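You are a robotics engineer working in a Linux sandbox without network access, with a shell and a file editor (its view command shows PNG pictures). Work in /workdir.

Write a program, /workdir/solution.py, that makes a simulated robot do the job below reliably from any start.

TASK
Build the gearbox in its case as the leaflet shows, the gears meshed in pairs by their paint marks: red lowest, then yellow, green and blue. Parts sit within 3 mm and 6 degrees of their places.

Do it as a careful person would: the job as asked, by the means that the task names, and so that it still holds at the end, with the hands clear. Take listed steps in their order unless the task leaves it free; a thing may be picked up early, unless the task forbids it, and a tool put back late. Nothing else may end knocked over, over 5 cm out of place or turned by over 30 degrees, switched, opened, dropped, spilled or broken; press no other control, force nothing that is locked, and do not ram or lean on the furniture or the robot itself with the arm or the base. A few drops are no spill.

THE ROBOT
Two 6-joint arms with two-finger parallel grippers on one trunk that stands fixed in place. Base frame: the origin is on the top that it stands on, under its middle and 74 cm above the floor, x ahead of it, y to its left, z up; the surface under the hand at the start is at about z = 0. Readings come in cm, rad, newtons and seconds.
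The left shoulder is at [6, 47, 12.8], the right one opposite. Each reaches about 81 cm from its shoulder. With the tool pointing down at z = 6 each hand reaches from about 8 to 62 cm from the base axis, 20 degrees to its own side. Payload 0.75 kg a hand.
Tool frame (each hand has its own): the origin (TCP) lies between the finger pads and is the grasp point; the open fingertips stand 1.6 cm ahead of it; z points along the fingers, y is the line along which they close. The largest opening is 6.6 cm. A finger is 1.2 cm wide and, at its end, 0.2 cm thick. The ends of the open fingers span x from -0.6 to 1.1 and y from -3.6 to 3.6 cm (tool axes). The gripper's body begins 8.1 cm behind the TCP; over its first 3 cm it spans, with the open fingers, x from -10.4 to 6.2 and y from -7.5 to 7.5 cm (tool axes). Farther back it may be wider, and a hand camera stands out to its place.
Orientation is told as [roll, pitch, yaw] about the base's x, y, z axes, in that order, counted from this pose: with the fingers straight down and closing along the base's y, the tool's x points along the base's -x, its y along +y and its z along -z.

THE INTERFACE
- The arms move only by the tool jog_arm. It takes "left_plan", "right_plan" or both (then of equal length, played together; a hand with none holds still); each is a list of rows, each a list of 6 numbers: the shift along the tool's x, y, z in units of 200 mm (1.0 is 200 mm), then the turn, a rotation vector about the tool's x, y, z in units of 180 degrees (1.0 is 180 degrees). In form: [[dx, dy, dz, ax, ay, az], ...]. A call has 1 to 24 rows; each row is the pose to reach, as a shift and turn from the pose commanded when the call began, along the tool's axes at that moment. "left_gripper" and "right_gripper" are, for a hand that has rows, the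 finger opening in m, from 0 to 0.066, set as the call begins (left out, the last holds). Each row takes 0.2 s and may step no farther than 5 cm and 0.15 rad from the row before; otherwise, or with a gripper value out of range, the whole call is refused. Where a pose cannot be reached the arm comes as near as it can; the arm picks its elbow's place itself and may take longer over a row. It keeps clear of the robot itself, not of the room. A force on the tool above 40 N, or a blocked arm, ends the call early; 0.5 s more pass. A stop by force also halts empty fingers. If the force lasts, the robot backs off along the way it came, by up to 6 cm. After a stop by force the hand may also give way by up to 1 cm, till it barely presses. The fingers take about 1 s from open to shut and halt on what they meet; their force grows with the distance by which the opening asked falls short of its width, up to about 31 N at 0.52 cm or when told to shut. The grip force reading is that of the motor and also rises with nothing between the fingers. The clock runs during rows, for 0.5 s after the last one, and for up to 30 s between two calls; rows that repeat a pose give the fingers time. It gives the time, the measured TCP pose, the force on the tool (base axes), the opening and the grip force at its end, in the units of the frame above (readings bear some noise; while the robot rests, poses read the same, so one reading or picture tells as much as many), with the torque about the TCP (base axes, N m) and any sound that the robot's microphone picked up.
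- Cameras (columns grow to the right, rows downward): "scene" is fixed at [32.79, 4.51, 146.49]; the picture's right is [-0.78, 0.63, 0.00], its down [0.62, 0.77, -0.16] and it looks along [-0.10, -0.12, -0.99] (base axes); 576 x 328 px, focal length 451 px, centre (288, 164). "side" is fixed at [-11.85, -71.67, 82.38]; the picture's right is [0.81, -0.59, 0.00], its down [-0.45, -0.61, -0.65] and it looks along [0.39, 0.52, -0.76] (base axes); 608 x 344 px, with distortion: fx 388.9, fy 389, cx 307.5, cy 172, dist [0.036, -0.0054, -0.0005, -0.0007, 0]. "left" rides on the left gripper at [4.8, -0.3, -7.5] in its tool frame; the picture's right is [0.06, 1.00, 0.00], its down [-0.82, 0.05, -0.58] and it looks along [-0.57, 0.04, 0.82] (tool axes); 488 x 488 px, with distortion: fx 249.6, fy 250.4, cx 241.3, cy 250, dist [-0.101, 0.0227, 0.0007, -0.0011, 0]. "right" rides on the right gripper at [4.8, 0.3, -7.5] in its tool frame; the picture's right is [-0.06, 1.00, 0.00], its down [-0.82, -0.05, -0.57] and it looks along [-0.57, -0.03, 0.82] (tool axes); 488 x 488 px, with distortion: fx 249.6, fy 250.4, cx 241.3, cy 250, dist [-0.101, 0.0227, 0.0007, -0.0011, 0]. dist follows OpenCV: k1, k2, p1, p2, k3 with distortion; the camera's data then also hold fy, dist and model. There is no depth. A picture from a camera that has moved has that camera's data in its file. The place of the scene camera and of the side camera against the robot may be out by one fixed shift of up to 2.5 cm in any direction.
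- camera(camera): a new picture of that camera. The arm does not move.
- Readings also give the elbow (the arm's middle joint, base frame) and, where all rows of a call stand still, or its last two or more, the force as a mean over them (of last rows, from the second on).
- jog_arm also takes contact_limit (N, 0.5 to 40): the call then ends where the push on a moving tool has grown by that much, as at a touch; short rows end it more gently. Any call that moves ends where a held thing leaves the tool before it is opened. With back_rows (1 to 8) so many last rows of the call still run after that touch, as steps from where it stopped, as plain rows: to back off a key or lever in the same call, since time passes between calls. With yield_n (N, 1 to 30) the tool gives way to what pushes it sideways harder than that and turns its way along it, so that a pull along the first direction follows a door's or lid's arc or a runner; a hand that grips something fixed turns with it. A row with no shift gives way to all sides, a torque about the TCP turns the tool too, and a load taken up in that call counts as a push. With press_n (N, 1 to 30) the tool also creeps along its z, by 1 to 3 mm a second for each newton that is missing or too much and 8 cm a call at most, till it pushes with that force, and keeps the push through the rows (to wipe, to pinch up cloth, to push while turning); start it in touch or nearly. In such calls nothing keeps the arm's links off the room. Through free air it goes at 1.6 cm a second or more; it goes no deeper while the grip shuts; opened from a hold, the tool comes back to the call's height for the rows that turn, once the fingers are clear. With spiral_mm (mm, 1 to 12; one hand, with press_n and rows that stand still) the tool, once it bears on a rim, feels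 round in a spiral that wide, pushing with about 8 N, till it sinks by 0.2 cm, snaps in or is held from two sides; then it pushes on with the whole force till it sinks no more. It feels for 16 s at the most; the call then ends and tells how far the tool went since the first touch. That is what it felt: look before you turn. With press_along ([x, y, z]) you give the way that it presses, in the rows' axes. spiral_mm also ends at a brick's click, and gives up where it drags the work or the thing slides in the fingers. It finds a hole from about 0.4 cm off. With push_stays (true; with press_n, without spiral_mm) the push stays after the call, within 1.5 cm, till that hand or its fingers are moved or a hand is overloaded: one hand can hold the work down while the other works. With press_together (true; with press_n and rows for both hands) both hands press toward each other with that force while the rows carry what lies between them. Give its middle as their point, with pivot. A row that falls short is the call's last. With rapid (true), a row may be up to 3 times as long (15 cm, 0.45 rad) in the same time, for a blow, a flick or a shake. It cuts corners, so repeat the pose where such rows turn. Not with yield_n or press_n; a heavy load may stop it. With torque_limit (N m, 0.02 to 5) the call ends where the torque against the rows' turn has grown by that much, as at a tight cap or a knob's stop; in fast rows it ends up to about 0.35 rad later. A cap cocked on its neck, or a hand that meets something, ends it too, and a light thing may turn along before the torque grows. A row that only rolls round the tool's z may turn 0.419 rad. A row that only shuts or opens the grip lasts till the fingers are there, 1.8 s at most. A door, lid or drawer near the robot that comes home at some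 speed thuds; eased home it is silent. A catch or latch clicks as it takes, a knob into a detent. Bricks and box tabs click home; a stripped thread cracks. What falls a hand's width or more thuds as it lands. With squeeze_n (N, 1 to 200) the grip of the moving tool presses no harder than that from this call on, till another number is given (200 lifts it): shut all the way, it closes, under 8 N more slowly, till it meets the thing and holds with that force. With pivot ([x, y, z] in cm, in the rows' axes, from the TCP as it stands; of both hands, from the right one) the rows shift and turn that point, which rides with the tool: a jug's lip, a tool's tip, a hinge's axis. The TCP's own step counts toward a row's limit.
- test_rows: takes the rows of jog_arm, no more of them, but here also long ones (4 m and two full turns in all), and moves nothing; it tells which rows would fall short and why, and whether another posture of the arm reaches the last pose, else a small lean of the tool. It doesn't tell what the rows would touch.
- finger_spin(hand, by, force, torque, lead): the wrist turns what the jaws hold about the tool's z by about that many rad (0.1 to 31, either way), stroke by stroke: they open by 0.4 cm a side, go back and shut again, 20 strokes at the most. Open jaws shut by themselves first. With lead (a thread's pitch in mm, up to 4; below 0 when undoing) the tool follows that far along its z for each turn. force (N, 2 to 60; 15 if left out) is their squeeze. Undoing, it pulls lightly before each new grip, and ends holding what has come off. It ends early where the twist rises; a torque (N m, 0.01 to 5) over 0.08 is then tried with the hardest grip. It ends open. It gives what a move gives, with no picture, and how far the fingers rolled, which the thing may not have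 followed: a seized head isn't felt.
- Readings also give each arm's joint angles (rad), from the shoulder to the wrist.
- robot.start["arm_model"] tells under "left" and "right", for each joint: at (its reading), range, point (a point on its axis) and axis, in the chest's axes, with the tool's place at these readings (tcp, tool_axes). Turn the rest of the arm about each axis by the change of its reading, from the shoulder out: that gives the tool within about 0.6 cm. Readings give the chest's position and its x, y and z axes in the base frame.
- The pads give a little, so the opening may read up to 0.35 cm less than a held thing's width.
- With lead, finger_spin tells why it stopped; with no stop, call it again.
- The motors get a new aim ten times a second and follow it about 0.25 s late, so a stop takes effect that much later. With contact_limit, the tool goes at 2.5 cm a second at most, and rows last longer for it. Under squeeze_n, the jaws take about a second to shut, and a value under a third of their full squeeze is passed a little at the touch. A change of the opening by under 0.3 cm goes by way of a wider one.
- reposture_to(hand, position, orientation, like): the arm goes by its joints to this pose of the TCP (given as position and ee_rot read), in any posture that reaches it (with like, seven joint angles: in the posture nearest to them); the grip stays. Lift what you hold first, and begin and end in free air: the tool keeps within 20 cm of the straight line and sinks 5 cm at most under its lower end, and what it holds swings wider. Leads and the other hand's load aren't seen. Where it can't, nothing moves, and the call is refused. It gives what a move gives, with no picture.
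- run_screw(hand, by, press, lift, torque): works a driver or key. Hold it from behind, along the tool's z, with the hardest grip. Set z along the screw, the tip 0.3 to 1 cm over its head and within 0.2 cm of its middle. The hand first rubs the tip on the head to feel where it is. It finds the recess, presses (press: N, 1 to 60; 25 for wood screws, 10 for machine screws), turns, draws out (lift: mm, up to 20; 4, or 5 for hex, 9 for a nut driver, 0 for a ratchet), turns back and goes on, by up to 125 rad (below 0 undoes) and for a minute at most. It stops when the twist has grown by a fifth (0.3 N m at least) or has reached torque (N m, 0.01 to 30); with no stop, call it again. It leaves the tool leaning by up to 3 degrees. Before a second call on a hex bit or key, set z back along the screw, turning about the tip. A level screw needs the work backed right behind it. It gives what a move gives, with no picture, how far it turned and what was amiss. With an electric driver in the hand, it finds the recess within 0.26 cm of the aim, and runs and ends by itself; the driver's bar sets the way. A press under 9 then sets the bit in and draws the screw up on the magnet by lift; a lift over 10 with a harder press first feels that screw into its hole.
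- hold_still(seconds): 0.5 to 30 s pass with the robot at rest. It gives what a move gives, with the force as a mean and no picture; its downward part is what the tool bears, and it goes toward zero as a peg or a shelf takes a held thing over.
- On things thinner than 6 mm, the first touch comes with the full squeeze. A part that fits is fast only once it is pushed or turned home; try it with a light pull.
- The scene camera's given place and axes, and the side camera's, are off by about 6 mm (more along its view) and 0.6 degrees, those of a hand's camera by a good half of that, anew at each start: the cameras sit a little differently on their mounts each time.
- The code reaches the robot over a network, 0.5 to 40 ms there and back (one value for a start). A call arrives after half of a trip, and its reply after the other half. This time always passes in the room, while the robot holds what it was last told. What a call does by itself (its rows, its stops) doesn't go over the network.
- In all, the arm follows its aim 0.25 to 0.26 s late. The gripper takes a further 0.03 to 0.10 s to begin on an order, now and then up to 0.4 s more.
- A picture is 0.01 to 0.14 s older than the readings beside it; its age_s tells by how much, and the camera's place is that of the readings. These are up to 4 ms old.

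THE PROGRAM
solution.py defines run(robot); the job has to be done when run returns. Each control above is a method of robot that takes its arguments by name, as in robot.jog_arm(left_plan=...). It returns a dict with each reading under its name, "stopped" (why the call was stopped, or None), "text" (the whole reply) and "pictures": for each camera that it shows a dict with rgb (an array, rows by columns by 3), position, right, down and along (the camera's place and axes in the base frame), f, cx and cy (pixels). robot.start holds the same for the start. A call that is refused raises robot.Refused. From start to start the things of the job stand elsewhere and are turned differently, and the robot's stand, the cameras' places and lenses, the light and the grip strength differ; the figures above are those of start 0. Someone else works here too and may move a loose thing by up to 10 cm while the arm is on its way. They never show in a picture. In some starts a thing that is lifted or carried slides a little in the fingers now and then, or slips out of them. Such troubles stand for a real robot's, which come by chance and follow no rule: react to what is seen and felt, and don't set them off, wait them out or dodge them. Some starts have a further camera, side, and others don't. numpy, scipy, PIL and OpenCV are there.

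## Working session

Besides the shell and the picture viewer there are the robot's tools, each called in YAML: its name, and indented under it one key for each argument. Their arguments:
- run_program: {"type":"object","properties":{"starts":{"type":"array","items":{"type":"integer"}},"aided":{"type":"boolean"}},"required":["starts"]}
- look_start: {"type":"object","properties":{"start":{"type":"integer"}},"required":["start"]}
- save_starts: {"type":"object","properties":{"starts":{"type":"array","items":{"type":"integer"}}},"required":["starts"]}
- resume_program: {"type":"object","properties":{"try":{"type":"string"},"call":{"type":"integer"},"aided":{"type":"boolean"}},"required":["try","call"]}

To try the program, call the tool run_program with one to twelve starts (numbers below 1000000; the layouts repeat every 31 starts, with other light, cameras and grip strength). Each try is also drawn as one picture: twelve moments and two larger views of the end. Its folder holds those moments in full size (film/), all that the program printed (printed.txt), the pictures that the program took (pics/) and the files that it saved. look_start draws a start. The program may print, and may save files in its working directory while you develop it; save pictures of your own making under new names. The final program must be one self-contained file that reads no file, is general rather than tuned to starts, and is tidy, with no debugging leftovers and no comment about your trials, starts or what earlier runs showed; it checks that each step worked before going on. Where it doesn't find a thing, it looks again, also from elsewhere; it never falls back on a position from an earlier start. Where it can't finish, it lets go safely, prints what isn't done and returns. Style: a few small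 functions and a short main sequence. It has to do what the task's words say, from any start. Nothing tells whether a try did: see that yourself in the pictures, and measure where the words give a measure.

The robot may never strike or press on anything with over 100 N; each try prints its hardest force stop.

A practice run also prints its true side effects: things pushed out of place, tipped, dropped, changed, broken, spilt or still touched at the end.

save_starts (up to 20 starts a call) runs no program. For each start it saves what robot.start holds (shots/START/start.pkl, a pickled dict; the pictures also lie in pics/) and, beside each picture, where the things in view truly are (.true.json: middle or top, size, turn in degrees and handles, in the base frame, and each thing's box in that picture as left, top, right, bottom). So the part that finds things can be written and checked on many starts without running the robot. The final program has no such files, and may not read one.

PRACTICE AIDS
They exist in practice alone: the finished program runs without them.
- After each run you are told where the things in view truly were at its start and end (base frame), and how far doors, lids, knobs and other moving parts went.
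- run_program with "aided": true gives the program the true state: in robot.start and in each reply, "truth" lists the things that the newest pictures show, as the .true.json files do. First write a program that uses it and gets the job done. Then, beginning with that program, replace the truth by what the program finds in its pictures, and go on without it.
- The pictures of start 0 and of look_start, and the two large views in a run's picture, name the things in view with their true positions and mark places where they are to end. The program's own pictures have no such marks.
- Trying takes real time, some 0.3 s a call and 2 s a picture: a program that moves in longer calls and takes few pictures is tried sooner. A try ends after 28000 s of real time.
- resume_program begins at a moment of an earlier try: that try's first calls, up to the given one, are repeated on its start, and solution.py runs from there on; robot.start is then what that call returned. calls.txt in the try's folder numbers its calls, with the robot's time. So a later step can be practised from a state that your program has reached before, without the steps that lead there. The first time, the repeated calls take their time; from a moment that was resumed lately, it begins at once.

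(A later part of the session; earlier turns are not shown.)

```bash
cd /workdir/runs; d=$(ls -t | head -1); echo $d; grep -v " see \|settle" $d/out.txt | cut -c1-200
```

```text
025_start37
resuming ('022_start37', 126) large ball bearing
[0 198s] plan right lean -0.2 roll -0.6 cost 1.6 home
[13 218s]   closed 3.86 T[45.2, -28.3, 0.6] tilt 0 z[0.0, 1.1]
TRY (0, 0)
[27 243s]   sink [0.73 0.71 0.47 0.36 0.36] T[37.0, 2.9, 5.1] tilt 4 z[4.3, 5.8]
TRY (0.2, 0)
[38 258s]   sink [0.97 0.82 0.73 0.73] T[37.1, 3.3, 5.2] tilt 7 z[4.4, 6.0]
[40 260s]    push [-0.01 -0.11  0.  ] T[37.0, 2.7, 5.1] tilt 8 z[4.2, 6.0] [4.5, 7.9, 2.7]
[41 263s]    push [-0.01 -0.11  0.  ] T[37.0, 2.7, 5.1] tilt 9 z[4.2, 6.0] [0.2, 0.4, 4.8]
[42 265s]    push [-0.01 -0.11  0.  ] T[37.0, 3.1, 5.1] tilt 8 z[4.2, 6.0] [-3.7, -6.5, 6.4]
TRY (-0.2, 0)
[55 282s]   sink [1.27 0.9  0.5  0.42 0.42] T[37.0, 2.8, 5.0] tilt 2 z[4.4, 5.7]
TRY (0, 0.2)
[68 301s]   sink [1.15 0.93 0.54 0.32 0.21] T[37.0, 2.8, 5.0] tilt 2 z[4.4, 5.7]
TRY (0.15, -0.15)
[81 320s]   sink [0.92 0.92 0.46 0.3  0.23] T[37.0, 2.9, 5.1] tilt 4 z[4.4, 5.8]
TRY (0.1, 0)
[94 339s]   sink [1.28 0.87 0.61 0.61 0.59] T[37.0, 3.0, 5.1] tilt 7 z[4.3, 5.9]
[96 342s]    push [-0.01 -0.11  0.  ] T[37.0, 2.7, 5.2] tilt 9 z[4.3, 6.0] [-5.5, -7.2, -2.6]
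[97 344s]    push [-0.01 -0.11  0.  ] T[37.0, 2.7, 5.2] tilt 9 z[4.2, 6.1] [3.3, 5.7, 5.8]
[98 346s]    push [-0.01 -0.11  0.  ] T[37.1, 2.9, 5.1] tilt 8 z[4.2, 6.0] [-2.0, -3.0, 7.1]
trouble it cannot be put there as it is held
[102 349s]   closed 3.86 T[36.9, 2.7, 5.7] tilt 7 z[4.8, 6.6]
[112 370s]   sink [1.85 1.57 1.18 1.   0.92] T[25.7, -20.2, 0.6] tilt 0 z[0.0, 1.1]
[114 372s] plan right lean -0.2 roll -0.6 cost 1.6 home
[124 383s]   closed 3.9 T[25.8, -20.1, 0.6] tilt 0 z[0.0, 1.1]
TRY (0, 0)
[137 406s]   sink [0.79 0.7  0.34 0.27 0.27] T[37.0, 2.8, 5.0] tilt 8 z[4.1, 5.8]
[139 409s]    push [-0.01 -0.14  0.  ] T[37.0, 2.7, 5.1] tilt 14 z[4.1, 6.2] [0.5, 3.7, 1.0]
[140 411s]    push [-0.01 -0.14  0.  ] T[37.0, 2.7, 5.0] tilt 12 z[4.1, 6.0] [2.5, 6.3, 2.9]
[141 413s]    push [-0.01 -0.14  0.  ] T[37.0, 2.8, 5.0] tilt 10 z[4.1, 5.9] [-3.8, -5.2, 7.7]
TRY (0, 0)
[155 433s]   sink [1.22 0.98 0.66 0.31 0.3 ] T[37.0, 2.8, 4.9] tilt 6 z[4.1, 5.7]
[157 435s]    push [-0.02 -0.11  0.  ] T[36.9, 2.6, 5.4] tilt 18 z[4.2, 6.6] [1.5, 5.1, 2.4]
[158 437s]    push [-0.02 -0.11  0.  ] T[37.0, 2.7, 5.1] tilt 16 z[4.0, 6.3] [3.5, 5.8, 2.0]
[159 439s]    push [-0.02 -0.11  0.  ] T[37.0, 2.8, 5.0] tilt 9 z[4.0, 5.9] [1.4, 2.9, 8.4]
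```

```bash
cd /workdir/dev; wc -l src/*.py; cat src/80_work.py
```

```text
  104 src/10_geometry.py
  138 src/20_arm.py
  132 src/30_view.py
   83 src/40_case.py
  146 src/45_faces.py
  190 src/50_parts.py
  140 src/60_plan.py
  200 src/70_bench.py
  219 src/80_work.py
 1352 total

# ---------------------------------------------------------------- handling

ROUGHLY, CLOSELY, PLUMB = np.array([[0.25, 0.25, 0.4], [0.13, 0.13, 0.17], [0.12, 0.12, 0.45]])
FEELING_OFFSETS = np.vstack([np.zeros((3, 3)), 0.25 * spokes(4)])
BACKDROPS = {SHAFTS[0]: (*INPUT_AXIS, 5.2), SHAFTS[1]: (-5.0, -2.4, 2.5)}


def locate(view, part, pose, reach, tilt=0.0):
    """Corrects a part's pose across the line of sight and, from its apparent size, along it; also gives its likeness."""
    if part in SHAFTS:
        return best_pose([view], part.faces, pose, [reach * X, reach * Y])
    mark, side = apply(pose, part.faces[0].points.mean(0)), view.tool[:3, 1]
    sight = unit(mark - view.pose[:3, 3])
    shifts = [0.8 * sight, min(reach, 0.8) * side, reach * np.cross(side, sight)]
    turns = [{DRUM: 1.6, PLATE: 0.2}.get(part, 0) * pose[:3, 2], tilt * side]
    turns += [0.1 * np.cross(side, Z)] if tilt and part is not DRUM else []
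    likeness, found = best_pose([view], part.faces, pose, shifts, turns, mark, tries=500 if tilt or part is DRUM else 300)
    return likeness, found @ turn(2, -between(pose, found)[5] * (part is DRUM))


def measure(view, part, pose):
    """Locates a part that may have slid or pivoted between the fingers."""
    if part in SHAFTS:
        return best_pose([view], part.faces, pose, [2 * pose[:3, 2], 0.15 * view.tool[:3, 1]])
    fits = [locate(view, part, pose, 1.5 if part is DRUM else 0.5, tilt) for tilt in (0, 0.3, 0.9)]
    if part in WASHERS:
        fits[0] = best_pose([view], part.faces, pose, 0.5 * pose[:3, :2].T)
    return fits[np.argmax([likeness - doubt for (likeness, _), doubt in zip(fits, (0, 0.015, 0.06))])]


def gauge(arm):
    """Measures how the part lies in the fingers now; tells whether it showed there."""
    view = arm.look()
    likeness, pose = measure(view, arm.part, view.tool @ arm.held)
    if likeness > arm.part.sure:
        arm.held = inv(view.tool) @ pose
    return likeness > arm.part.sure


def check_hold(arm):
    if abs(arm.width + 0.08 - 2 * arm.part.radius) > 0.4 or not gauge(arm):
        raise Trouble("it is not in the fingers as it should be")


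def check_plumb(bench, arm, hover):
    """Holds a shaft's foot before a backdrop that sets it off, and sees where it hangs."""
    backdrop = apply(bench.case, BACKDROPS[arm.part])
    sight = hover[:3, 3] - apply(hover @ inv(arm.held), arm.mount[:3, 3])
    foot = backdrop + sight * (hover[2, 3] + 1.5 - backdrop[2]) / sight[2] + 0.7 * unit(sight * [1, 1, 0])
    bench.go(arm, shift(foot - hover[:3, 3]) @ hover @ inv(arm.held))
    view = arm.look()
    pose, side = view.tool @ arm.held, view.tool[:3, 1]
    _, pose = best_pose([view], [*arm.part.faces, foot_edge(arm.part.radius)], pose, [0.5 * Z, 0.1 * side],
                        [0.12 * side, 0.015 * np.cross(side, Z)], apply(view.tool, PINCH), tries=200)
    arm.held = inv(view.tool) @ pose


def is_home(bench, part, pose):
    """Whether the part, at this pose, is on its axis, all the way down and level."""
    marks = part.solids[:, :3] * [1, 1, 0]
    errors = (apply(pose, marks) - apply(bench.home(part), marks)) * [0.5, 0.5, 1]
    return norm(errors, axis=1).max() + part.radius * norm(pose[:2, 2]) * (part in BEARINGS) < 0.5 and norm(pose[:2, 2]) < 0.1


def check_place(bench, view, part, goal):
    """Sees that the part stayed in its place once it was let go, and how a bearing came to rest."""
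    found = measure(view, part, goal) if part in BEARINGS else best_pose([view], part.faces[:1], goal, [0.2 * X, 0.2 * Y])
    likeness, bench.places[part] = found
    if likeness < 0.35:
        raise Trouble("it is not to be seen in its place")


def close_on(bench, arm, part):
    """Shuts the fingers, which square the part and centre it between them."""
    arm.grip(0)
    held = inv(arm.pose) @ bench.places.pop(part)
    arm.part, arm.held = part, shift(PINCH) @ twist(np.r_[0, 0, 0, held[1, 2] * np.cross(Y, held[:3, 2])]) @ shift(-PINCH) @ held
    if part is not PLATE:
        arm.held[1, 3] = 0


def let_go(bench, arm, place):
    bench.places[arm.part], arm.part = place, None
    arm.grip(arm.width + 0.8)


def pick(bench, part, move):
    """Comes down on the part in steps, seeing after each that it is still there, and lifts it."""
    arm = move.arm
    bench.go(arm, raised(arm, bench.places[part] @ move.grasp, 5))
    arm.grip(opening(part))
    for above in (part.height - part.pinch + 1.0, 0, 0, 0):
        likeness, bench.places[part] = locate(arm.look(), part, bench.places[part], 0.8)
        if likeness < part.sure:
            raise Trouble("it is no longer where it was")
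        goal = bench.places[part] @ move.grasp
        if norm((goal - arm.pose)[:3, 3]) < 0.3:
            break
        arm.settle(shift(above * Z) @ goal, ROUGHLY if above else CLOSELY)
    for _ in range(3 * (part in WASHERS)):
        if (goal - arm.pose)[2, 3] < PRESS - 0.15:
            arm.nudge(-0.6 * PRESS * Z, 0.4)
    close_on(bench, arm, part)
    rise(arm, 5 if part in SHAFTS else 4)
    check_hold(arm)


def sink(arm, goal, patience):
    """Lowers the held part till it is borne, stirring and twisting it where it catches."""
    foot, stuck = arm.load[:3, 3], 0
    aimed, entry = foot[2], foot[2] - HOVER
    tippy = arm.part in (*SHAFTS, *WASHERS, DRUM)
    while foot[2] > goal[2] - 0.3 and stuck < (1 if foot[2] < goal[2] + 0.25 else patience):
        entering = foot[2] > entry - 0.5
        drop = min(0.4 if entering else 1.0, aimed - max(foot[2] - (0.7 if entering and tippy else 1.3), goal[2] - 0.9))
        step = np.r_[np.clip(goal - foot, -0.3, 0.3)[:2] * 0.4 * entering, -drop]
        swing = (0.015 if arm.part is PLATE else 0.06) * min(stuck, 3)
        arm.nudge(step, 0.33 + 0.1 * stuck, swing)
        before, foot, aimed = foot, arm.load[:3, 3], aimed - drop
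        stuck = stuck + 1 if foot[2] > max(before[2] - 0.15, aimed + 0.5) else 0
    arm.follow(arm.joints[None])


def set_down(bench, arm, goal):
    bench.go(arm, raised(arm, goal @ inv(arm.held), 4))
    arm.settle(shift(HOVER * Z) @ goal @ inv(arm.held), ROUGHLY)
    sink(arm, goal[:3, 3] - Z, 1)
    let_go(bench, arm, goal)
    rise(arm, 4)


def fit(bench, arm, part):
    """Feels the held part onto its shaft or into its pocket, and lets go once it is all the way down."""
    lift, in_pocket = part.entry - part.seat + HOVER, part in (*BEARINGS, DRUM, PLATE)
    for offset in FEELING_OFFSETS:
        goal = handiest(bench, arm, bench.home(part) @ turn(2, YAWS * (part is not PLATE)), lift)
        hover = shift(lift * Z) @ goal
        bench.go(arm, raised(arm, hover @ inv(arm.held), 2))
        check_hold(arm)
        if part in SHAFTS:
            check_plumb(bench, arm, hover)
        arm.settle(shift(offset) @ hover @ inv(arm.held), PLUMB, arm.held[:3, 3])
        sink(arm, goal[:3, 3] + offset, 4)
        if in_pocket:
            gauge(arm)
        if is_home(bench, part, arm.load):
            let_go(bench, arm, goal)
            rise(arm, lift + 0.5)
            return check_place(bench, arm.look(), part, goal)
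        rise(arm, max(hover[2, 3] + 0.5 - arm.load[2, 3], 1))
        check_hold(arm)
    raise Trouble("it does not go home")


def back_off(bench, part):
    """After a mishap, takes the hand up from the work and feels whether it still holds the part."""
    arm = bench.busy
    bench.places.pop(part, None)
    with suppress(Trouble):
        arm.grip(0 if arm.part else max(arm.width, 2 * part.radius))
    if arm.width < 0.5:
        arm.part = None
    with suppress(Trouble):
        rise(arm, max(19 - arm.pose[2, 3], 0))


def empty_hand(bench):
    """Puts what the hand still holds on the table; a flat part that sits askew in the fingers rights itself there."""
    arm = bench.busy
    if arm.part:
        lean = np.arctan2(arm.held[0, 2], -arm.held[2, 2]) * (arm.part.height < 5)
        arm.held = shift(PINCH) @ turn(1, lean - np.clip(lean, -0.4, 0.4)) @ shift(-PINCH) @ arm.held
        set_down(bench, arm, handiest(bench, arm, free_spots(bench, arm.part, arm.load, 100), 3.5))


def search(bench, part):
    """Looks for a lost part under the hand, then in the case, then all over the table."""
    if not seek(bench, part, [bench.busy.pose[:3, 3] * [1, 1, 0], apply(bench.case, [1, 0, 4])]):
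        survey(bench, part)
    if part not in bench.places:
        raise Trouble("it is nowhere to be seen")


def install(bench, part):
    """Takes one step after another, from wherever the part is, till it is home."""
    for _ in range(12):
        try:
            empty_hand(bench)
            if part not in bench.places:
                search(bench, part)
            if is_home(bench, part, bench.places[part]):
                return bench.built.append(part)
            move, goes_home = plan(bench, part)
            pick(bench, part, move)
            if goes_home:
                fit(bench, move.arm, part)
            else:
                set_down(bench, move.arm, move.goal)
        except Trouble as trouble:
            print(f"The {part.name}: {trouble}.")
            back_off(bench, part)
    raise Trouble(f"the {part.name} could not be fitted")


def run(robot):
    bench = Bench(robot)
    try:
        calibrate(bench)
        survey(bench)
        for part in PARTS:
            install(bench, part)
        print("The gearbox is built.")
    except Trouble as trouble:
        print(f"Stopped, as {trouble}. Not built in:", ", ".join(part.name for part in PARTS if part not in bench.built))
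    with suppress(Trouble):
        empty_hand(bench)
        for arm in bench.arms:
            bench.park(arm)
```

```bash
cd /workdir/dev; cat src/10_geometry.py src/20_arm.py
```

```text
"""Builds the gearbox in its case with two arms and their hand cameras.

Lengths are in cm and angles in rad; poses are 4 x 4 matrices in the base frame.
"""
import itertools
from contextlib import suppress
from dataclasses import dataclass

import cv2
import numpy as np
from scipy.optimize import linear_sum_assignment
from scipy.spatial.transform import Rotation


class Trouble(Exception):
    """A step did not work."""


# ---------------------------------------------------------------- geometry

X, Y, Z = np.eye(3)
inv, norm = np.linalg.inv, np.linalg.norm
chance = np.random.default_rng(0)


def turn(axis, angle):
    """Turn about x, y or z (0, 1, 2); an array of angles gives an array of poses."""
    i, j = (axis + 1) % 3, (axis + 2) % 3
    pose = np.tile(np.eye(4), np.shape(angle) + (1, 1))
    pose[..., i, i] = pose[..., j, j] = np.cos(angle)
    pose[..., j, i], pose[..., i, j] = np.sin(angle), -np.sin(angle)
    return pose


def shift(by):
    pose = np.tile(np.eye(4), np.shape(by)[:-1] + (1, 1))
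    pose[..., :3, 3] = by
    return pose


def flat(x, y, yaw=0.0, z=0.0):
    return shift([x, y, z]) @ turn(2, yaw)


def twist(vector):
    """The pose of a shift and a rotation vector."""
    pose = shift(vector[..., :3])
    pose[..., :3, :3] = Rotation.from_rotvec(vector[..., 3:]).as_matrix()
    return pose


def between(a, b):
    """The shift and rotation vector that lead from pose a to pose b, in a's axes."""
    step = inv(a) @ b
    return np.concatenate([step[..., :3, 3], Rotation.from_matrix(step[..., :3, :3]).as_rotvec()], -1)


def apply(pose, points):
    moved = np.atleast_2d(points) @ np.swapaxes(pose[..., :3, :3], -1, -2) + pose[..., None, :3, 3]
    return moved[..., 0, :] if np.ndim(points) == 1 else moved


def unit(vector):
    return vector / norm(vector)


def heading(vector):
    return np.arctan2(vector[1], vector[0])


def wrap(angle, period=2 * np.pi):
    return (angle + period / 2) % period - period / 2


def spokes(count):
    angles = np.arange(count) * 2 * np.pi / count
    return np.c_[np.cos(angles), np.sin(angles), np.zeros(count)]


def square(centre, half, cell):
    steps = np.arange(-half, half, cell)
    return centre + steps[:, None, None] * X + steps[None, :, None] * Y


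def circle(centre, radius, count, facing=1):
    """An outline: rows of a point and the normal there, facing outward (1) or inward (-1)."""
    return np.c_[centre + radius * spokes(count), facing * spokes(count)]


def placed(pose, outline):
    return np.c_[apply(pose, outline[:, :3]), outline[:, 3:] @ pose[:3, :3].T]


def robust_fit(misfit, guess, scale, rounds=6):
    """Least squares in which errors well beyond the scale count for little."""
    values = np.array(guess, float)
    for _ in range(rounds):
        errors = misfit(values)
        slopes = np.array([misfit(values + step) - errors for step in 1e-3 * np.eye(len(values))]) / 1e-3
        weighted = slopes / (1 + errors ** 2 / max(scale, 2 * np.median(np.abs(errors))) ** 2)
        values -= np.linalg.lstsq(weighted @ slopes.T, weighted @ errors, rcond=None)[0]
    return values


# ---------------------------------------------------------------- arms

UPPER_ARM, FOREARM, HAND, ELBOW_CRANK = 30.585, 30.0, 19.97, 0.19596
JOINT_LOW = np.array([-3.0, -1.6, 0.55, -2.9, 0.25, -2.9])
JOINT_HIGH = np.array([3.0, 1.15, 2.95, 2.9, 2.12, 2.9])
ROW_UNITS = np.repeat([20.0, np.pi], 3)
PINCH = np.array([0.25, 0, 1.1])


def hand(yaw, lean):
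    """The tool pointing down, turned by yaw and leaning toward its own camera's side."""
    return turn(2, yaw) @ turn(1, np.pi + lean)


class Arm:
    """One arm. Joints and poses are the true ones: the readings plus calibrated offsets."""

    def __init__(self, robot, side):
        self.robot, self.side = robot, side
        model, chest = robot.start["arm_model"][side], np.array(robot.start["chest position"])
        self.shoulder = chest + model["point"][1]
        self.signs = np.where([1, 0, 0, 1, 0, 1], np.sign(model["axis"][0][2]), 1)
        tool = shift(chest + model["tcp"])
        tool[:3, :3] = np.transpose(model["tool_axes"])
        self.mount = twist(between(tool, camera_pose(robot.start["pictures"][side])))
        self.offsets, self.mount_error = np.zeros((2, 6))
        self.sag = np.array([0, -0.01, -0.012, 0, 0, 0])
        self.white = np.ones(3, np.float32)
        self.part = self.held = None
        self.read(robot.start)
        drooping = self.forward(self.motors + self.sag)
        self.aim = self.inverse(shift(drooping[:3, 3]) @ hand(heading(-drooping[:3, 0]), 0.0))

    def forward(self, q):
        q = np.moveaxis(q, -1, 0)
        return (shift(self.shoulder) @ turn(2, q[0]) @ turn(1, q[1] + ELBOW_CRANK) @ shift(UPPER_ARM * Z)
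                @ turn(1, q[2] - ELBOW_CRANK) @ shift(FOREARM * Z)
                @ turn(2, q[3]) @ turn(1, q[4]) @ turn(2, q[5]) @ shift(HAND * Z))

    def inverse(self, pose):
        x, y, z = np.moveaxis(pose[..., :3, 3] - HAND * pose[..., :3, 2] - self.shoulder, -1, 0)
        cosine = (x * x + y * y + z * z - UPPER_ARM ** 2 - FOREARM ** 2) / (2 * UPPER_ARM * FOREARM)
        bend, waist = np.arccos(np.clip(cosine, -1, 1)), np.arctan2(y, x)
        upper = np.arctan2(np.hypot(x, y), z) - np.arctan2(FOREARM * np.sin(bend), UPPER_ARM + FOREARM * np.cos(bend))
        wrist = turn(1, -upper - bend) @ turn(2, -waist) @ pose
        return np.stack([waist, upper - ELBOW_CRANK, bend + ELBOW_CRANK, np.arctan2(wrist[..., 1, 2], wrist[..., 0, 2]),
                         np.arccos(np.clip(wrist[..., 2, 2], -1, 1)), np.arctan2(wrist[..., 2, 1], -wrist[..., 2, 0])], -1)

    def slack(self, pose):
        """How far the tightest joint is from its end at these poses; negative out of reach."""
        q = self.inverse(pose)
        return np.minimum(q - JOINT_LOW, JOINT_HIGH - q).min(-1)

    def rates(self, q, point):
        """How a point that rides with the tool moves with each joint."""
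        moved = self.forward(np.vstack([q, q + 1e-5 * np.eye(6)])) @ np.r_[point, 1]
        return (moved[1:] - moved[0])[:, :3].T / 1e-5

    def read(self, reply):
        """Takes in a reply; the tool's position is told more finely than the joints and refines them."""
        q = np.delete(reply[self.side + "_joint angles"], 2) * self.signs
        rest = reply[self.side + "_position"] - self.forward(q)[:3, 3]
        self.motors = q + np.linalg.pinv(self.rates(q, np.zeros(3))) @ rest
        self.width = reply[self.side + "_width"]

    @property
    def joints(self):
        return self.motors + self.offsets

    @property
    def pose(self):
        return self.forward(self.joints)

    @property
    def load(self):
        """The pose of the part in the fingers."""
        return self.pose @ self.held

    def send(self, aims, **options):
        """Plays joint aims as rows."""
        for first in range(0, len(aims), 24):
            batch = np.array(aims[first:first + 24])
            rows = between(self.forward(self.aim), self.forward(batch)) / ROW_UNITS
            try:
                reply = self.robot.jog_arm(**{self.side + "_plan": rows.tolist()}, **options)
            except self.robot.Refused as refusal:
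                raise Trouble(f"a move was refused ({refusal})") from refusal
            self.read(reply)
            stopped = reply["stopped"] or ("out of reach" if "out of reach" in reply["text"] else None)
            self.aim = self.motors if stopped else batch[-1]
            if stopped:
                self.part = None if "left the tool" in stopped else self.part
                raise Trouble(f"the {self.side} arm was stopped ({stopped})")

    def follow(self, path):
        self.send(path - self.offsets + self.sag)

    def line(self, goal, step=1.5):
        way = between(self.pose, goal)
        count = int(max(norm(way[:3]) / step, norm(way[3:]) / 0.06)) + 1
        self.follow(self.inverse(self.pose @ twist(np.linspace(0, way, count + 1)[1:])))

    def stir(self, aim, width=0.5, swing=0.0):
        """Moves the aim while circling and twisting ever less, which frees the joints of their friction."""
        share = np.arange(1, 9) / 8
        circling = width * np.minimum(2 - 2 * share, 1) * np.exp(8j * np.pi / 3 * share)
        poses = self.forward(self.aim + np.minimum(2 * share, 1)[:, None] * (aim - self.aim))
        centres = shift(apply(poses, PINCH))
        moves = shift(np.c_[circling.real, circling.imag, 0 * share]) @ turn(2, swing * np.sin(2 * np.pi * share))
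        self.send(self.inverse(centres @ moves @ inv(centres) @ poses))

    def nudge(self, step, width, swing=0.0):
        self.stir(self.inverse(shift(step) @ self.forward(self.aim + self.offsets)) - self.offsets, width, swing)

    def settle(self, goal, within, point=PINCH):
        """Stirs the tool to the goal till a point of it is in place or is borne, and so learns the arm's sag."""
        if self.slack(goal) < -0.08:
            raise Trouble(f"the {self.side} hand does not reach")
        self.line(shift(0.3 * Z) @ goal)
        sag, borne = self.sag, 0
        for _ in range(5):
            self.stir(self.inverse(goal) - self.offsets + sag)
            sag = sag + 0.7 * (np.clip(self.aim - self.motors, -0.04, 0.04) - sag)
            error = apply(self.pose, point) - apply(goal, point)
            borne += error[2] > 0.3
            if borne == 3:
                return self.follow(self.joints[None])
            if norm(error / within) < 1:
                break
        self.sag = sag

    def grip(self, width):
        self.send([self.aim], **{self.side + "_gripper": float(np.clip(width / 100, 0, 0.066))})

    def look(self):
        return View(self.robot.camera(camera=self.side)["pictures"][self.side], self)
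```

```bash
cd /workdir/dev; cat src/30_view.py src/40_case.py src/45_faces.py
```

```text
# ---------------------------------------------------------------- pictures

FINGER_HULL = np.array([[0.95, -0.08, 1.8], [-0.45, -0.08, 1.8], [0.95, 0.5, 1.8], [3.1, 0.2, -3.2],
                        [3.1, 3.2, -3.2], [-3.1, 0.2, -3.2], [-3.1, 0.2, -7.0], [-3.1, 3.2, -7.0]])


def camera_pose(picture):
    pose = shift(picture["position"])
    pose[:3, :3] = Rotation.from_matrix(np.c_[picture["right"], picture["down"], picture["along"]]).as_matrix()
    return pose


class View:
    """A picture and its camera. What the fingers hide, or the frame cuts off, reads as NaN."""

    def __init__(self, picture, arm=None):
        self.arm, self.pose = arm, camera_pose(picture)
        self.focal = np.float32([picture["f"], picture.get("fy", picture["f"])])
        self.centre = np.float32([picture["cx"], picture["cy"]])
        self.lens = np.float32(picture.get("dist", np.zeros(5)))
        self.rgb = picture["rgb"].astype(np.float32)
        if arm:
            self.motors = arm.inverse(self.pose @ inv(arm.mount))
            self.locate()
            for side in (1, -1):
                corners = self.project(apply(self.tool, (FINGER_HULL + arm.width / 2 * Y) * [1, side, 1]))
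                cv2.fillConvexPoly(self.rgb, cv2.convexHull(corners.astype(np.int32)), (np.nan,) * 3)

    def locate(self):
        """Works out where the camera stood from the arm's present calibration."""
        self.tool = self.arm.forward(self.motors + self.arm.offsets)
        self.pose = self.tool @ self.arm.mount @ twist(self.arm.mount_error)

    def project(self, points):
        x, y, depth = np.moveaxis((points - self.pose[:3, 3]) @ self.pose[:3, :3], -1, 0).astype(np.float32, "C")
        depth = np.maximum(depth, 0.5 * np.sqrt(x * x + y * y) + 1e-6)
        x, y = x / depth, y / depth
        k1, k2, p1, p2, k3 = self.lens
        r = x * x + y * y
        gain = 1 + r * (k1 + r * (k2 + r * k3)) + 2 * (p1 * y + p2 * x)
        return np.stack([x * gain + p2 * r, y * gain + p1 * r], -1) * self.focal + self.centre

    def colours(self, pixels):
        return cv2.remap(self.rgb, pixels.astype(np.float32), None, cv2.INTER_LINEAR, borderValue=(np.nan,) * 3)

    def shows(self, points):
        """The share of these points that is in sight."""
        return np.isfinite(self.colours(self.project(points[None]))).mean()

    def from_above(self, centre, half, cell):
        """The level plane through centre as a square picture, and the place of each of its cells."""
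        places = square(centre, half, cell)
        return self.colours(self.project(places)), places

    def edges(self, outline, reach, tint):
        """For each point of an outline, where the tint rises most steeply along its normal.

        Returns the pixels, the normals in the picture and the steepness (0 where nothing is seen).
        """
        points, normals = outline[:, :3], outline[:, 3:]
        at = self.project(points)
        across = (self.project(points + 0.01 * np.cross(normals, Z)) - at)[:, ::-1] * [1, -1]
        across /= norm(across, axis=1, keepdims=True) + 1e-12
        across *= np.sign(np.sum(across * (self.project(points + 0.01 * normals) - at), 1, keepdims=True))
        steps = np.arange(-reach - 1.25, reach + 1.3, 0.25)
        profile = self.colours(at[:, None] + steps[:, None] * across[:, None]) @ tint
        rise = profile[:, 8:] - profile[:, :-8]
        rise[np.isnan(rise).any(1)] = 0
        best = rise[:, 1:-1].argmax(1) + 1
        before, peak, after = (rise[np.arange(len(at)), best + k] for k in (-1, 0, 1))
        offset = steps[best + 4] + np.clip((before - after) / np.minimum(before + after - 2 * peak, -1e-6), -1, 1) / 8
        return at + offset[:, None] * across, across, np.where(peak >= np.maximum(before, after), peak, 0)


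class Match:
    """The edges of a picture that lie near a thing's outline."""

    def __init__(self, view, pose, outline, reach, tint, least):
        pixels, across, steepness = view.edges(placed(pose, outline), reach, tint)
        found = steepness > least
        self.view, self.points, self.pixels, self.across = view, outline[found, :3], pixels[found], across[found]

    def misfit(self, pose):
        return np.sum((self.view.project(apply(pose, self.points)) - self.pixels) * self.across, 1)


def blur(image, sigma):
    return cv2.GaussianBlur(image, (2 * int(2 * sigma) + 1,) * 2, sigma)


def around(image, radius, count):
    """The image as read at points on a circle round each cell."""
    return np.array([np.roll(image, tuple(np.rint(-radius * spoke[:2]).astype(int)), (0, 1)) for spoke in spokes(count)])


def peaks(score, least, apart, most):
    """The cells of the highest local maxima, best first."""
    score = np.nan_to_num(score, nan=-1e9).astype(np.float32)
    rows, columns = np.nonzero((score > least) & (score == cv2.dilate(score, np.ones((2 * apart + 1,) * 2))))
    order = np.argsort(-score[rows, columns])[:most]
    return rows[order], columns[order]


def polygon(corners, z, spacing):
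    """The outline of a level polygon whose corners run anticlockwise."""
    corners = np.c_[corners, np.full(len(corners), z)]
    rows = []
    for a, b in zip(corners, np.roll(corners, -1, 0)):
        count = int(norm(b - a) / spacing) + 1
        rows += [np.r_[a + (b - a) * (k + 0.5) / count, np.cross(b - a, Z) / norm(b - a)] for k in range(count)]
    return np.array(rows)


def search_outline(view, outline, centre, half, cell, yaws):
    """The level pose at which the picture's edges best run along an outline, and how well (up to 1)."""
    image, places = view.from_above(np.r_[centre[:2], outline[0, 2]], half, cell)
    along_x, along_y = np.gradient(blur(np.log(image + 15), 0.8), axis=(0, 1))
    field = np.nan_to_num(((along_x + 1j * along_y) ** 2).mean(2))
    field /= np.abs(field) + 0.025 ** 2
    size = int(norm(outline[:, :2], axis=1).max() / cell) + 1
    best = (-1, None)
    for yaw in yaws:
        turned = placed(turn(2, yaw), outline)
        kernel = np.zeros((2 * size + 1,) * 2, complex)
        np.add.at(kernel, tuple(np.rint(turned[:, :2].T / cell).astype(int) + size), (turned[:, 3:5] @ [1, 1j]) ** 2)
        score = sum(cv2.filter2D(part(field).copy(), -1, part(kernel) / len(outline), borderType=cv2.BORDER_CONSTANT)
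                    for part in (np.real, np.imag))
        if score.max() > best[0]:
            best = score.max(), flat(*places.reshape(-1, 3)[score.argmax(), :2], yaw)
    return best


# ---------------------------------------------------------------- the case, and calibration on it

GREY = np.full(3, 1 / 3, np.float32)
RIM_TOP, BOSS_TOP, POCKET_FLOOR = 5.8, 4.67, 4.1
INPUT_AXIS, OUTPUT_AXIS, DRUM_AXIS = (0.0, 2.2), (0.0, -2.2), (5.6, 0.8)
RIM = np.array([[-7.149, -6.592], [-7.8, -3.25], [-8.002, 0.273], [-7.75, 3.7], [-6.770, 7.050], [-4.7, 9.4],
                [-1.052, 10.281], [2.55, 9.8], [5.212, 7.870], [8.6, 5.95], [10.244, 3.452], [10.5, 0.2],
                [9.489, -3.294], [7.0, -5.8], [4.579, -8.179], [1.65, -9.8], [-1.819, -10.245], [-5.3, -9.15]])
BOLT_HOLES = RIM[::2]
CLAMPS = list(itertools.product((-4.5, 4.5), (-11.3, -9.8, 9.8, 11.3), [1.6], [1.3]))
CASE_SOLIDS = [(0.8, 0, 2.5, 9), (*INPUT_AXIS, 4.3, 2.5), (*OUTPUT_AXIS, 4.3, 2.7), (*DRUM_AXIS, 4.3, 1.6), *CLAMPS]
RIM_OUTLINE = np.vstack([circle([x, y, RIM_TOP], radius, 16, facing) for x, y in BOLT_HOLES
                         for radius, facing in ((0.297, 1), (0.728, -1))])
BOSS_OUTLINE = np.vstack([circle([*axis, BOSS_TOP], radius, 32, facing) for axis, radii in (
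    (INPUT_AXIS, (1.776, 2.464)), (OUTPUT_AXIS, (2.024, 2.712)), (DRUM_AXIS, (0.602, 1.602)))
    for radius, facing in zip(radii, (1, -1))])
CASE_OUTLINE = np.vstack([RIM_OUTLINE, BOSS_OUTLINE])
CALIBRATION_SPREAD = np.array([0.02, 0.01, 0.015, 0.08, 0.03, 0.08, 0.3, 0.3, 0.3, 0.008, 0.008, 0.008])


def dark_holes(view, centre, half):
    """The places of small dark holes at the height of the case's rim."""
    image, places = view.from_above(np.r_[centre[:2], RIM_TOP], half, 0.08)
    grey = blur(image @ GREY, 1.2)
    collar = around(grey, 0.5 / 0.08, 8).min(0)
    return places[peaks((collar - grey) / (collar + 10), 0.1, 10, 50)]


def match_bolt_holes(holes, near=None):
    """Lays the pattern of bolt holes over seen holes; returns the case's pose and the matched pairs."""
    seen, model = holes[:, 0] + 1j * holes[:, 1], BOLT_HOLES @ [1, 1j]
    a, b, i, j = np.ix_(*map(range, (len(seen), len(seen), 9, 9)))
    spin = (seen[a] - seen[b]) / (model[i] - model[j] + 1e-9)
    origin = seen[a] - spin * model[i]
    likely = (np.abs(np.abs(spin) - 1) < 0.09) & (i < j)
    if near is not None:
        likely &= (np.abs(origin - near[:2, 3] @ [1, 1j]) < 5) & (np.abs(spin - near[:2, 0] @ [1, 1j]) < 0.35)
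    if not likely.any():
        return None, [], []
    spin, origin = spin[likely], origin[likely]
    gaps = np.abs((origin[:, None] + spin[:, None] * model)[..., None] - seen)
    best = np.clip(1 - gaps.min(2) ** 2 / 0.5, 0, 1).sum(1).argmax()
    pairs = np.flatnonzero(gaps[best].min(1) < 0.7)
    pose = flat(origin[best].real, origin[best].imag, np.angle(spin[best]))
    return pose, np.c_[BOLT_HOLES[pairs], np.full(len(pairs), RIM_TOP)], holes[gaps[best].argmin(1)[pairs]]


@dataclass
class Sighting:
    """Points of a thing and the pixels at which a picture shows them."""
    view: View
    points: np.ndarray
    pixels: np.ndarray

    def misfit(self, pose):
        return (self.view.project(apply(pose, self.points)) - self.pixels).ravel()


def adjust(arms, things, scale):
    """Fits the arms' joint offsets and camera mounts to (pose, matches) of level things; returns their poses."""
    views = {match.view for _, matches in things for match in matches}
    count = 12 * len(arms)

    def adopt(values):
        for arm, own in zip(arms, values[:count].reshape(-1, 2, 6)):
            arm.offsets, arm.mount_error = own
        for view in views:
            view.locate()
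        return [pose @ flat(*move) for (pose, _), move in zip(things, values[count:].reshape(-1, 3))]

    def misfit(values):
        errors = [match.misfit(pose) for pose, (_, matches) in zip(adopt(values), things) for match in matches]
        return np.concatenate(errors + [0.4 * values[:count] / np.tile(CALIBRATION_SPREAD, len(arms)), 0.01 * values[count:]])

    guess = np.concatenate([np.r_[arm.offsets, arm.mount_error] for arm in arms] + [np.zeros(3 * len(things))])
    return adopt(robust_fit(misfit, guess, scale))


def white_of(views, case):
    """The colour that the case's grey floor has in these views."""
    floor = apply(case, 5.5 * spokes(60) + 2.5 * Z)[None]
    return np.nanmedian([view.colours(view.project(floor)) for view in views], (0, 1, 2))


# ---------------------------------------------------------------- recognising things

HUES = {"red": 0.1, "yellow": 0.68, "green": 2.35, "blue": -2.6}


def known_mean(values):
    return np.nansum(values, 1, keepdims=True) / (np.isfinite(values).sum(1, keepdims=True, dtype=np.float32) + 1e-6)


def centred(values, strips):
    """Rows of values less the mean of their strip; 0 for what is not known."""
    strip = values.reshape(len(values) * strips, -1)
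    return np.nan_to_num(strip - known_mean(strip)).reshape(values.shape)


@dataclass(eq=False)
class Face:
    """How a thing looks: points on it, how strongly each shows a tint (-1 to 1), and which way each faces."""
    tint: str
    points: np.ndarray
    values: np.ndarray
    weight: float = 1.0
    faint: float = 0.03
    normals: np.ndarray = None
    strips: int = 1

    def strength(self, view, places):
        """The tint as seen at these places: a hue, lightness, or sameness with the face's own colour."""
        rgb = view.colours(view.project(places)) / view.arm.white
        if self.tint == "light":
            return np.log(rgb @ GREY + 0.15) / 2
        if self.tint == "plain":
            rgb = np.log(rgb + 0.15)
            rgb -= known_mean(rgb[:, self.values > 0.9])
            return 0.2 / (1 + 40 * np.sum((2 * rgb - rgb.mean(-1, keepdims=True)) ** 2, -1))
        phases = np.float32(np.arange(3) * 2 * np.pi / 3 - HUES[self.tint])
        return np.maximum(rgb @ np.cos(phases) - 1.5 * np.abs(rgb @ np.sin(phases)), 0)

    def likeness(self, view, poses):
        """For each pose, the correlation between this face and the picture; less where most of it is hidden."""
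        seen = self.strength(view, apply(poses, self.points))
        if self.normals is not None:
            eyes = apply(inv(poses), view.pose[:3, 3]) - self.points.mean(0)
            seen[eyes @ self.normals.T < 0.3 * norm(eyes, axis=1, keepdims=True)] = np.nan
        values, grain = self.values + 0 * seen, self.faint ** 2 * np.isfinite(seen).sum(1) + 1e-9
        seen, values = centred(seen, self.strips), centred(values, self.strips)
        pattern = np.maximum(np.sum(values ** 2, 1), 0.4 * len(self.values) * self.values.var())
        return np.sum(seen * values, 1) / np.sqrt(pattern * (np.sum(seen ** 2, 1) + grain))

    def candidates(self, view, centre, half):
        """The places round centre where the picture resembles this level face."""
        cell, lift = 0.16, self.points[0, 2] * Z
        places = square(centre, half, cell)
        seen, values = np.nan_to_num(self.strength(view, places + lift)), self.values - self.values.mean()
        bins = (np.arange(-32, 34) - 0.5) * cell
        even, signed = (np.histogram2d(*self.points[:, :2].T, bins, weights=w)[0] / len(values) for w in (None, values))
        spread = np.sqrt(cv2.filter2D(seen ** 2, -1, even) - cv2.filter2D(seen, -1, even) ** 2 + self.faint ** 2)
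        return places[peaks(cv2.filter2D(seen, -1, signed) / values.std() / spread, 0.4, 8, 8)]


def scatter(inner, outer, z, count=200):
    """Points strewn evenly between two radii, with their radii and bearings."""
    radii, angles = np.linspace(max(inner, 0), outer, count), np.arange(count) * np.pi * (3 - 5 ** 0.5)
    return np.c_[radii * np.cos(angles), radii * np.sin(angles), np.broadcast_to(z, count)], radii, angles


def ring(tint, inner, outer, z, margin=0.3, centre=(0, 0), sign=1):
    points, radii, _ = scatter(inner - margin, outer + margin, z)
    depth = np.minimum(radii - inner, outer - radii)
    return Face(tint, points + [*centre, 0], sign * np.clip(4 * depth / margin, -1, 1))


def rim(tint, radius, z, margin=0.28, sign=1, weight=1.0):
    """A round edge, with the tint outside it (1) or inside it (-1)."""
    points, radii, _ = scatter(radius - margin, radius + margin, z)
    return Face(tint, points, sign * np.clip(15 * (radii - radius), -1, 1), weight)


def joined(faces):
    return Face(faces[0].tint, np.vstack([face.points for face in faces]), np.hstack([face.values for face in faces]))


def foot_edge(radius):
    """The lower end of a rod as it shows from above."""
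    face = rim("plain", radius, 0.3, 0.35, -1)
    face.normals = 9 * face.points * [1, 1, 0]
    return face


def slab(tint, length, width, pose, margin, weight=1.0):
    points = scatter(0, np.hypot(length, width) / 2 + margin, 0, 800)[0]
    depth = np.min([length / 2, width / 2] - np.abs(points[:, :2]), 1)
    near = np.abs(depth) < margin
    return Face(tint, apply(pose, points[near]), np.clip(4 * depth[near] / margin, -1, 1), weight)


def teeth(radius, count, z):
    points, _, angles = scatter(radius - 0.4, radius - 0.15, z)
    return Face("light", points, np.cos(count * angles), 0.5)


def shade(own, beside, sign):
    """Bright steel (1) or dark steel (-1), judged against what lies beside it."""
    return Face("light", np.vstack([own, beside]), sign * np.repeat([1, -1], [len(own), len(beside)]), 0.3, 0.3)


def ridge():
    """The ridge of a washer's rest, where the washer doesn't hide it."""
    points, radii, _ = scatter(0.3, 2.2, 0, 900)
    points = points[(np.abs(points[:, 0]) < 0.85) & (np.abs(radii - 1.2) > 0.45)]
    return Face("light", points, np.clip(10 * (0.57 - np.abs(points[:, 0])), -1, 1), 0.5)


def drum_skin(ends):
    """The drum in strips that cross its two dark wavy grooves and run on that far over its dark ends."""
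    z, angles = np.meshgrid(np.linspace(1.6 - ends, 8.9 + ends, 48), np.arange(16) * np.pi / 8)
    grooves = [middle + 0.42 * np.clip(2 * wave(2 * angles), -1, 1) for middle, wave in ((3.95, np.sin), (6.55, np.cos))]
    beyond = (z - np.clip(z, 1.6, 8.9)).reshape(-1, 1)
    values = np.where(beyond[:, 0], -1, np.clip(6 * (np.abs(z - grooves).min(0) - 0.27), -1, 1).ravel())
    outward = np.repeat(spokes(16), 48, 0)
    points = outward * np.where(beyond, 1.55 - np.abs(beyond), 1.9) + (z.reshape(-1, 1) - beyond) * Z
    return Face("light", points, values, 0.4, normals=np.where(beyond, np.sign(beyond) * Z, outward), strips=16)


def best_pose(views, faces, pose, shifts, turns=(), centre=None, tries=100):
    """Narrows down on the pose at which a thing's faces fit best; returns the likeness and that pose.

    Shifts and turns (rotation vectors about the centre) are the farthest it may have moved, either way.
    """
    centre = pose[:3, 3] if centre is None else centre

    def poses(shares):
        moved = shift(centre + shares[:, len(turns):] @ shifts)
        for share, vector in zip(shares.T, turns):
            moved = moved @ twist(np.outer(share, np.r_[0, 0, 0, vector]))
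        return moved @ shift(-centre) @ pose

    shares = chance.uniform(-1, 1, (3 * tries, len(shifts) + len(turns)))
    for noise in (0.15, 0.08, 0.04, 0.02, 0.01, 0.005, 0):
        tried = poses(shares)
        scores = sum(face.weight * face.likeness(view, tried) for face in faces for view in views)
        best = shares[np.argsort(0.02 * np.sum(shares ** 2, 1) - scores)[:8]]
        a, b, c = best[chance.integers(8, size=(3, tries))]
        shares = np.vstack([best, a + chance.random((tries, 1)) * (b - c) + chance.normal(0, noise, a.shape)])
    return scores.max() / len(views) / sum(face.weight for face in faces), tried[scores.argmax()]
```

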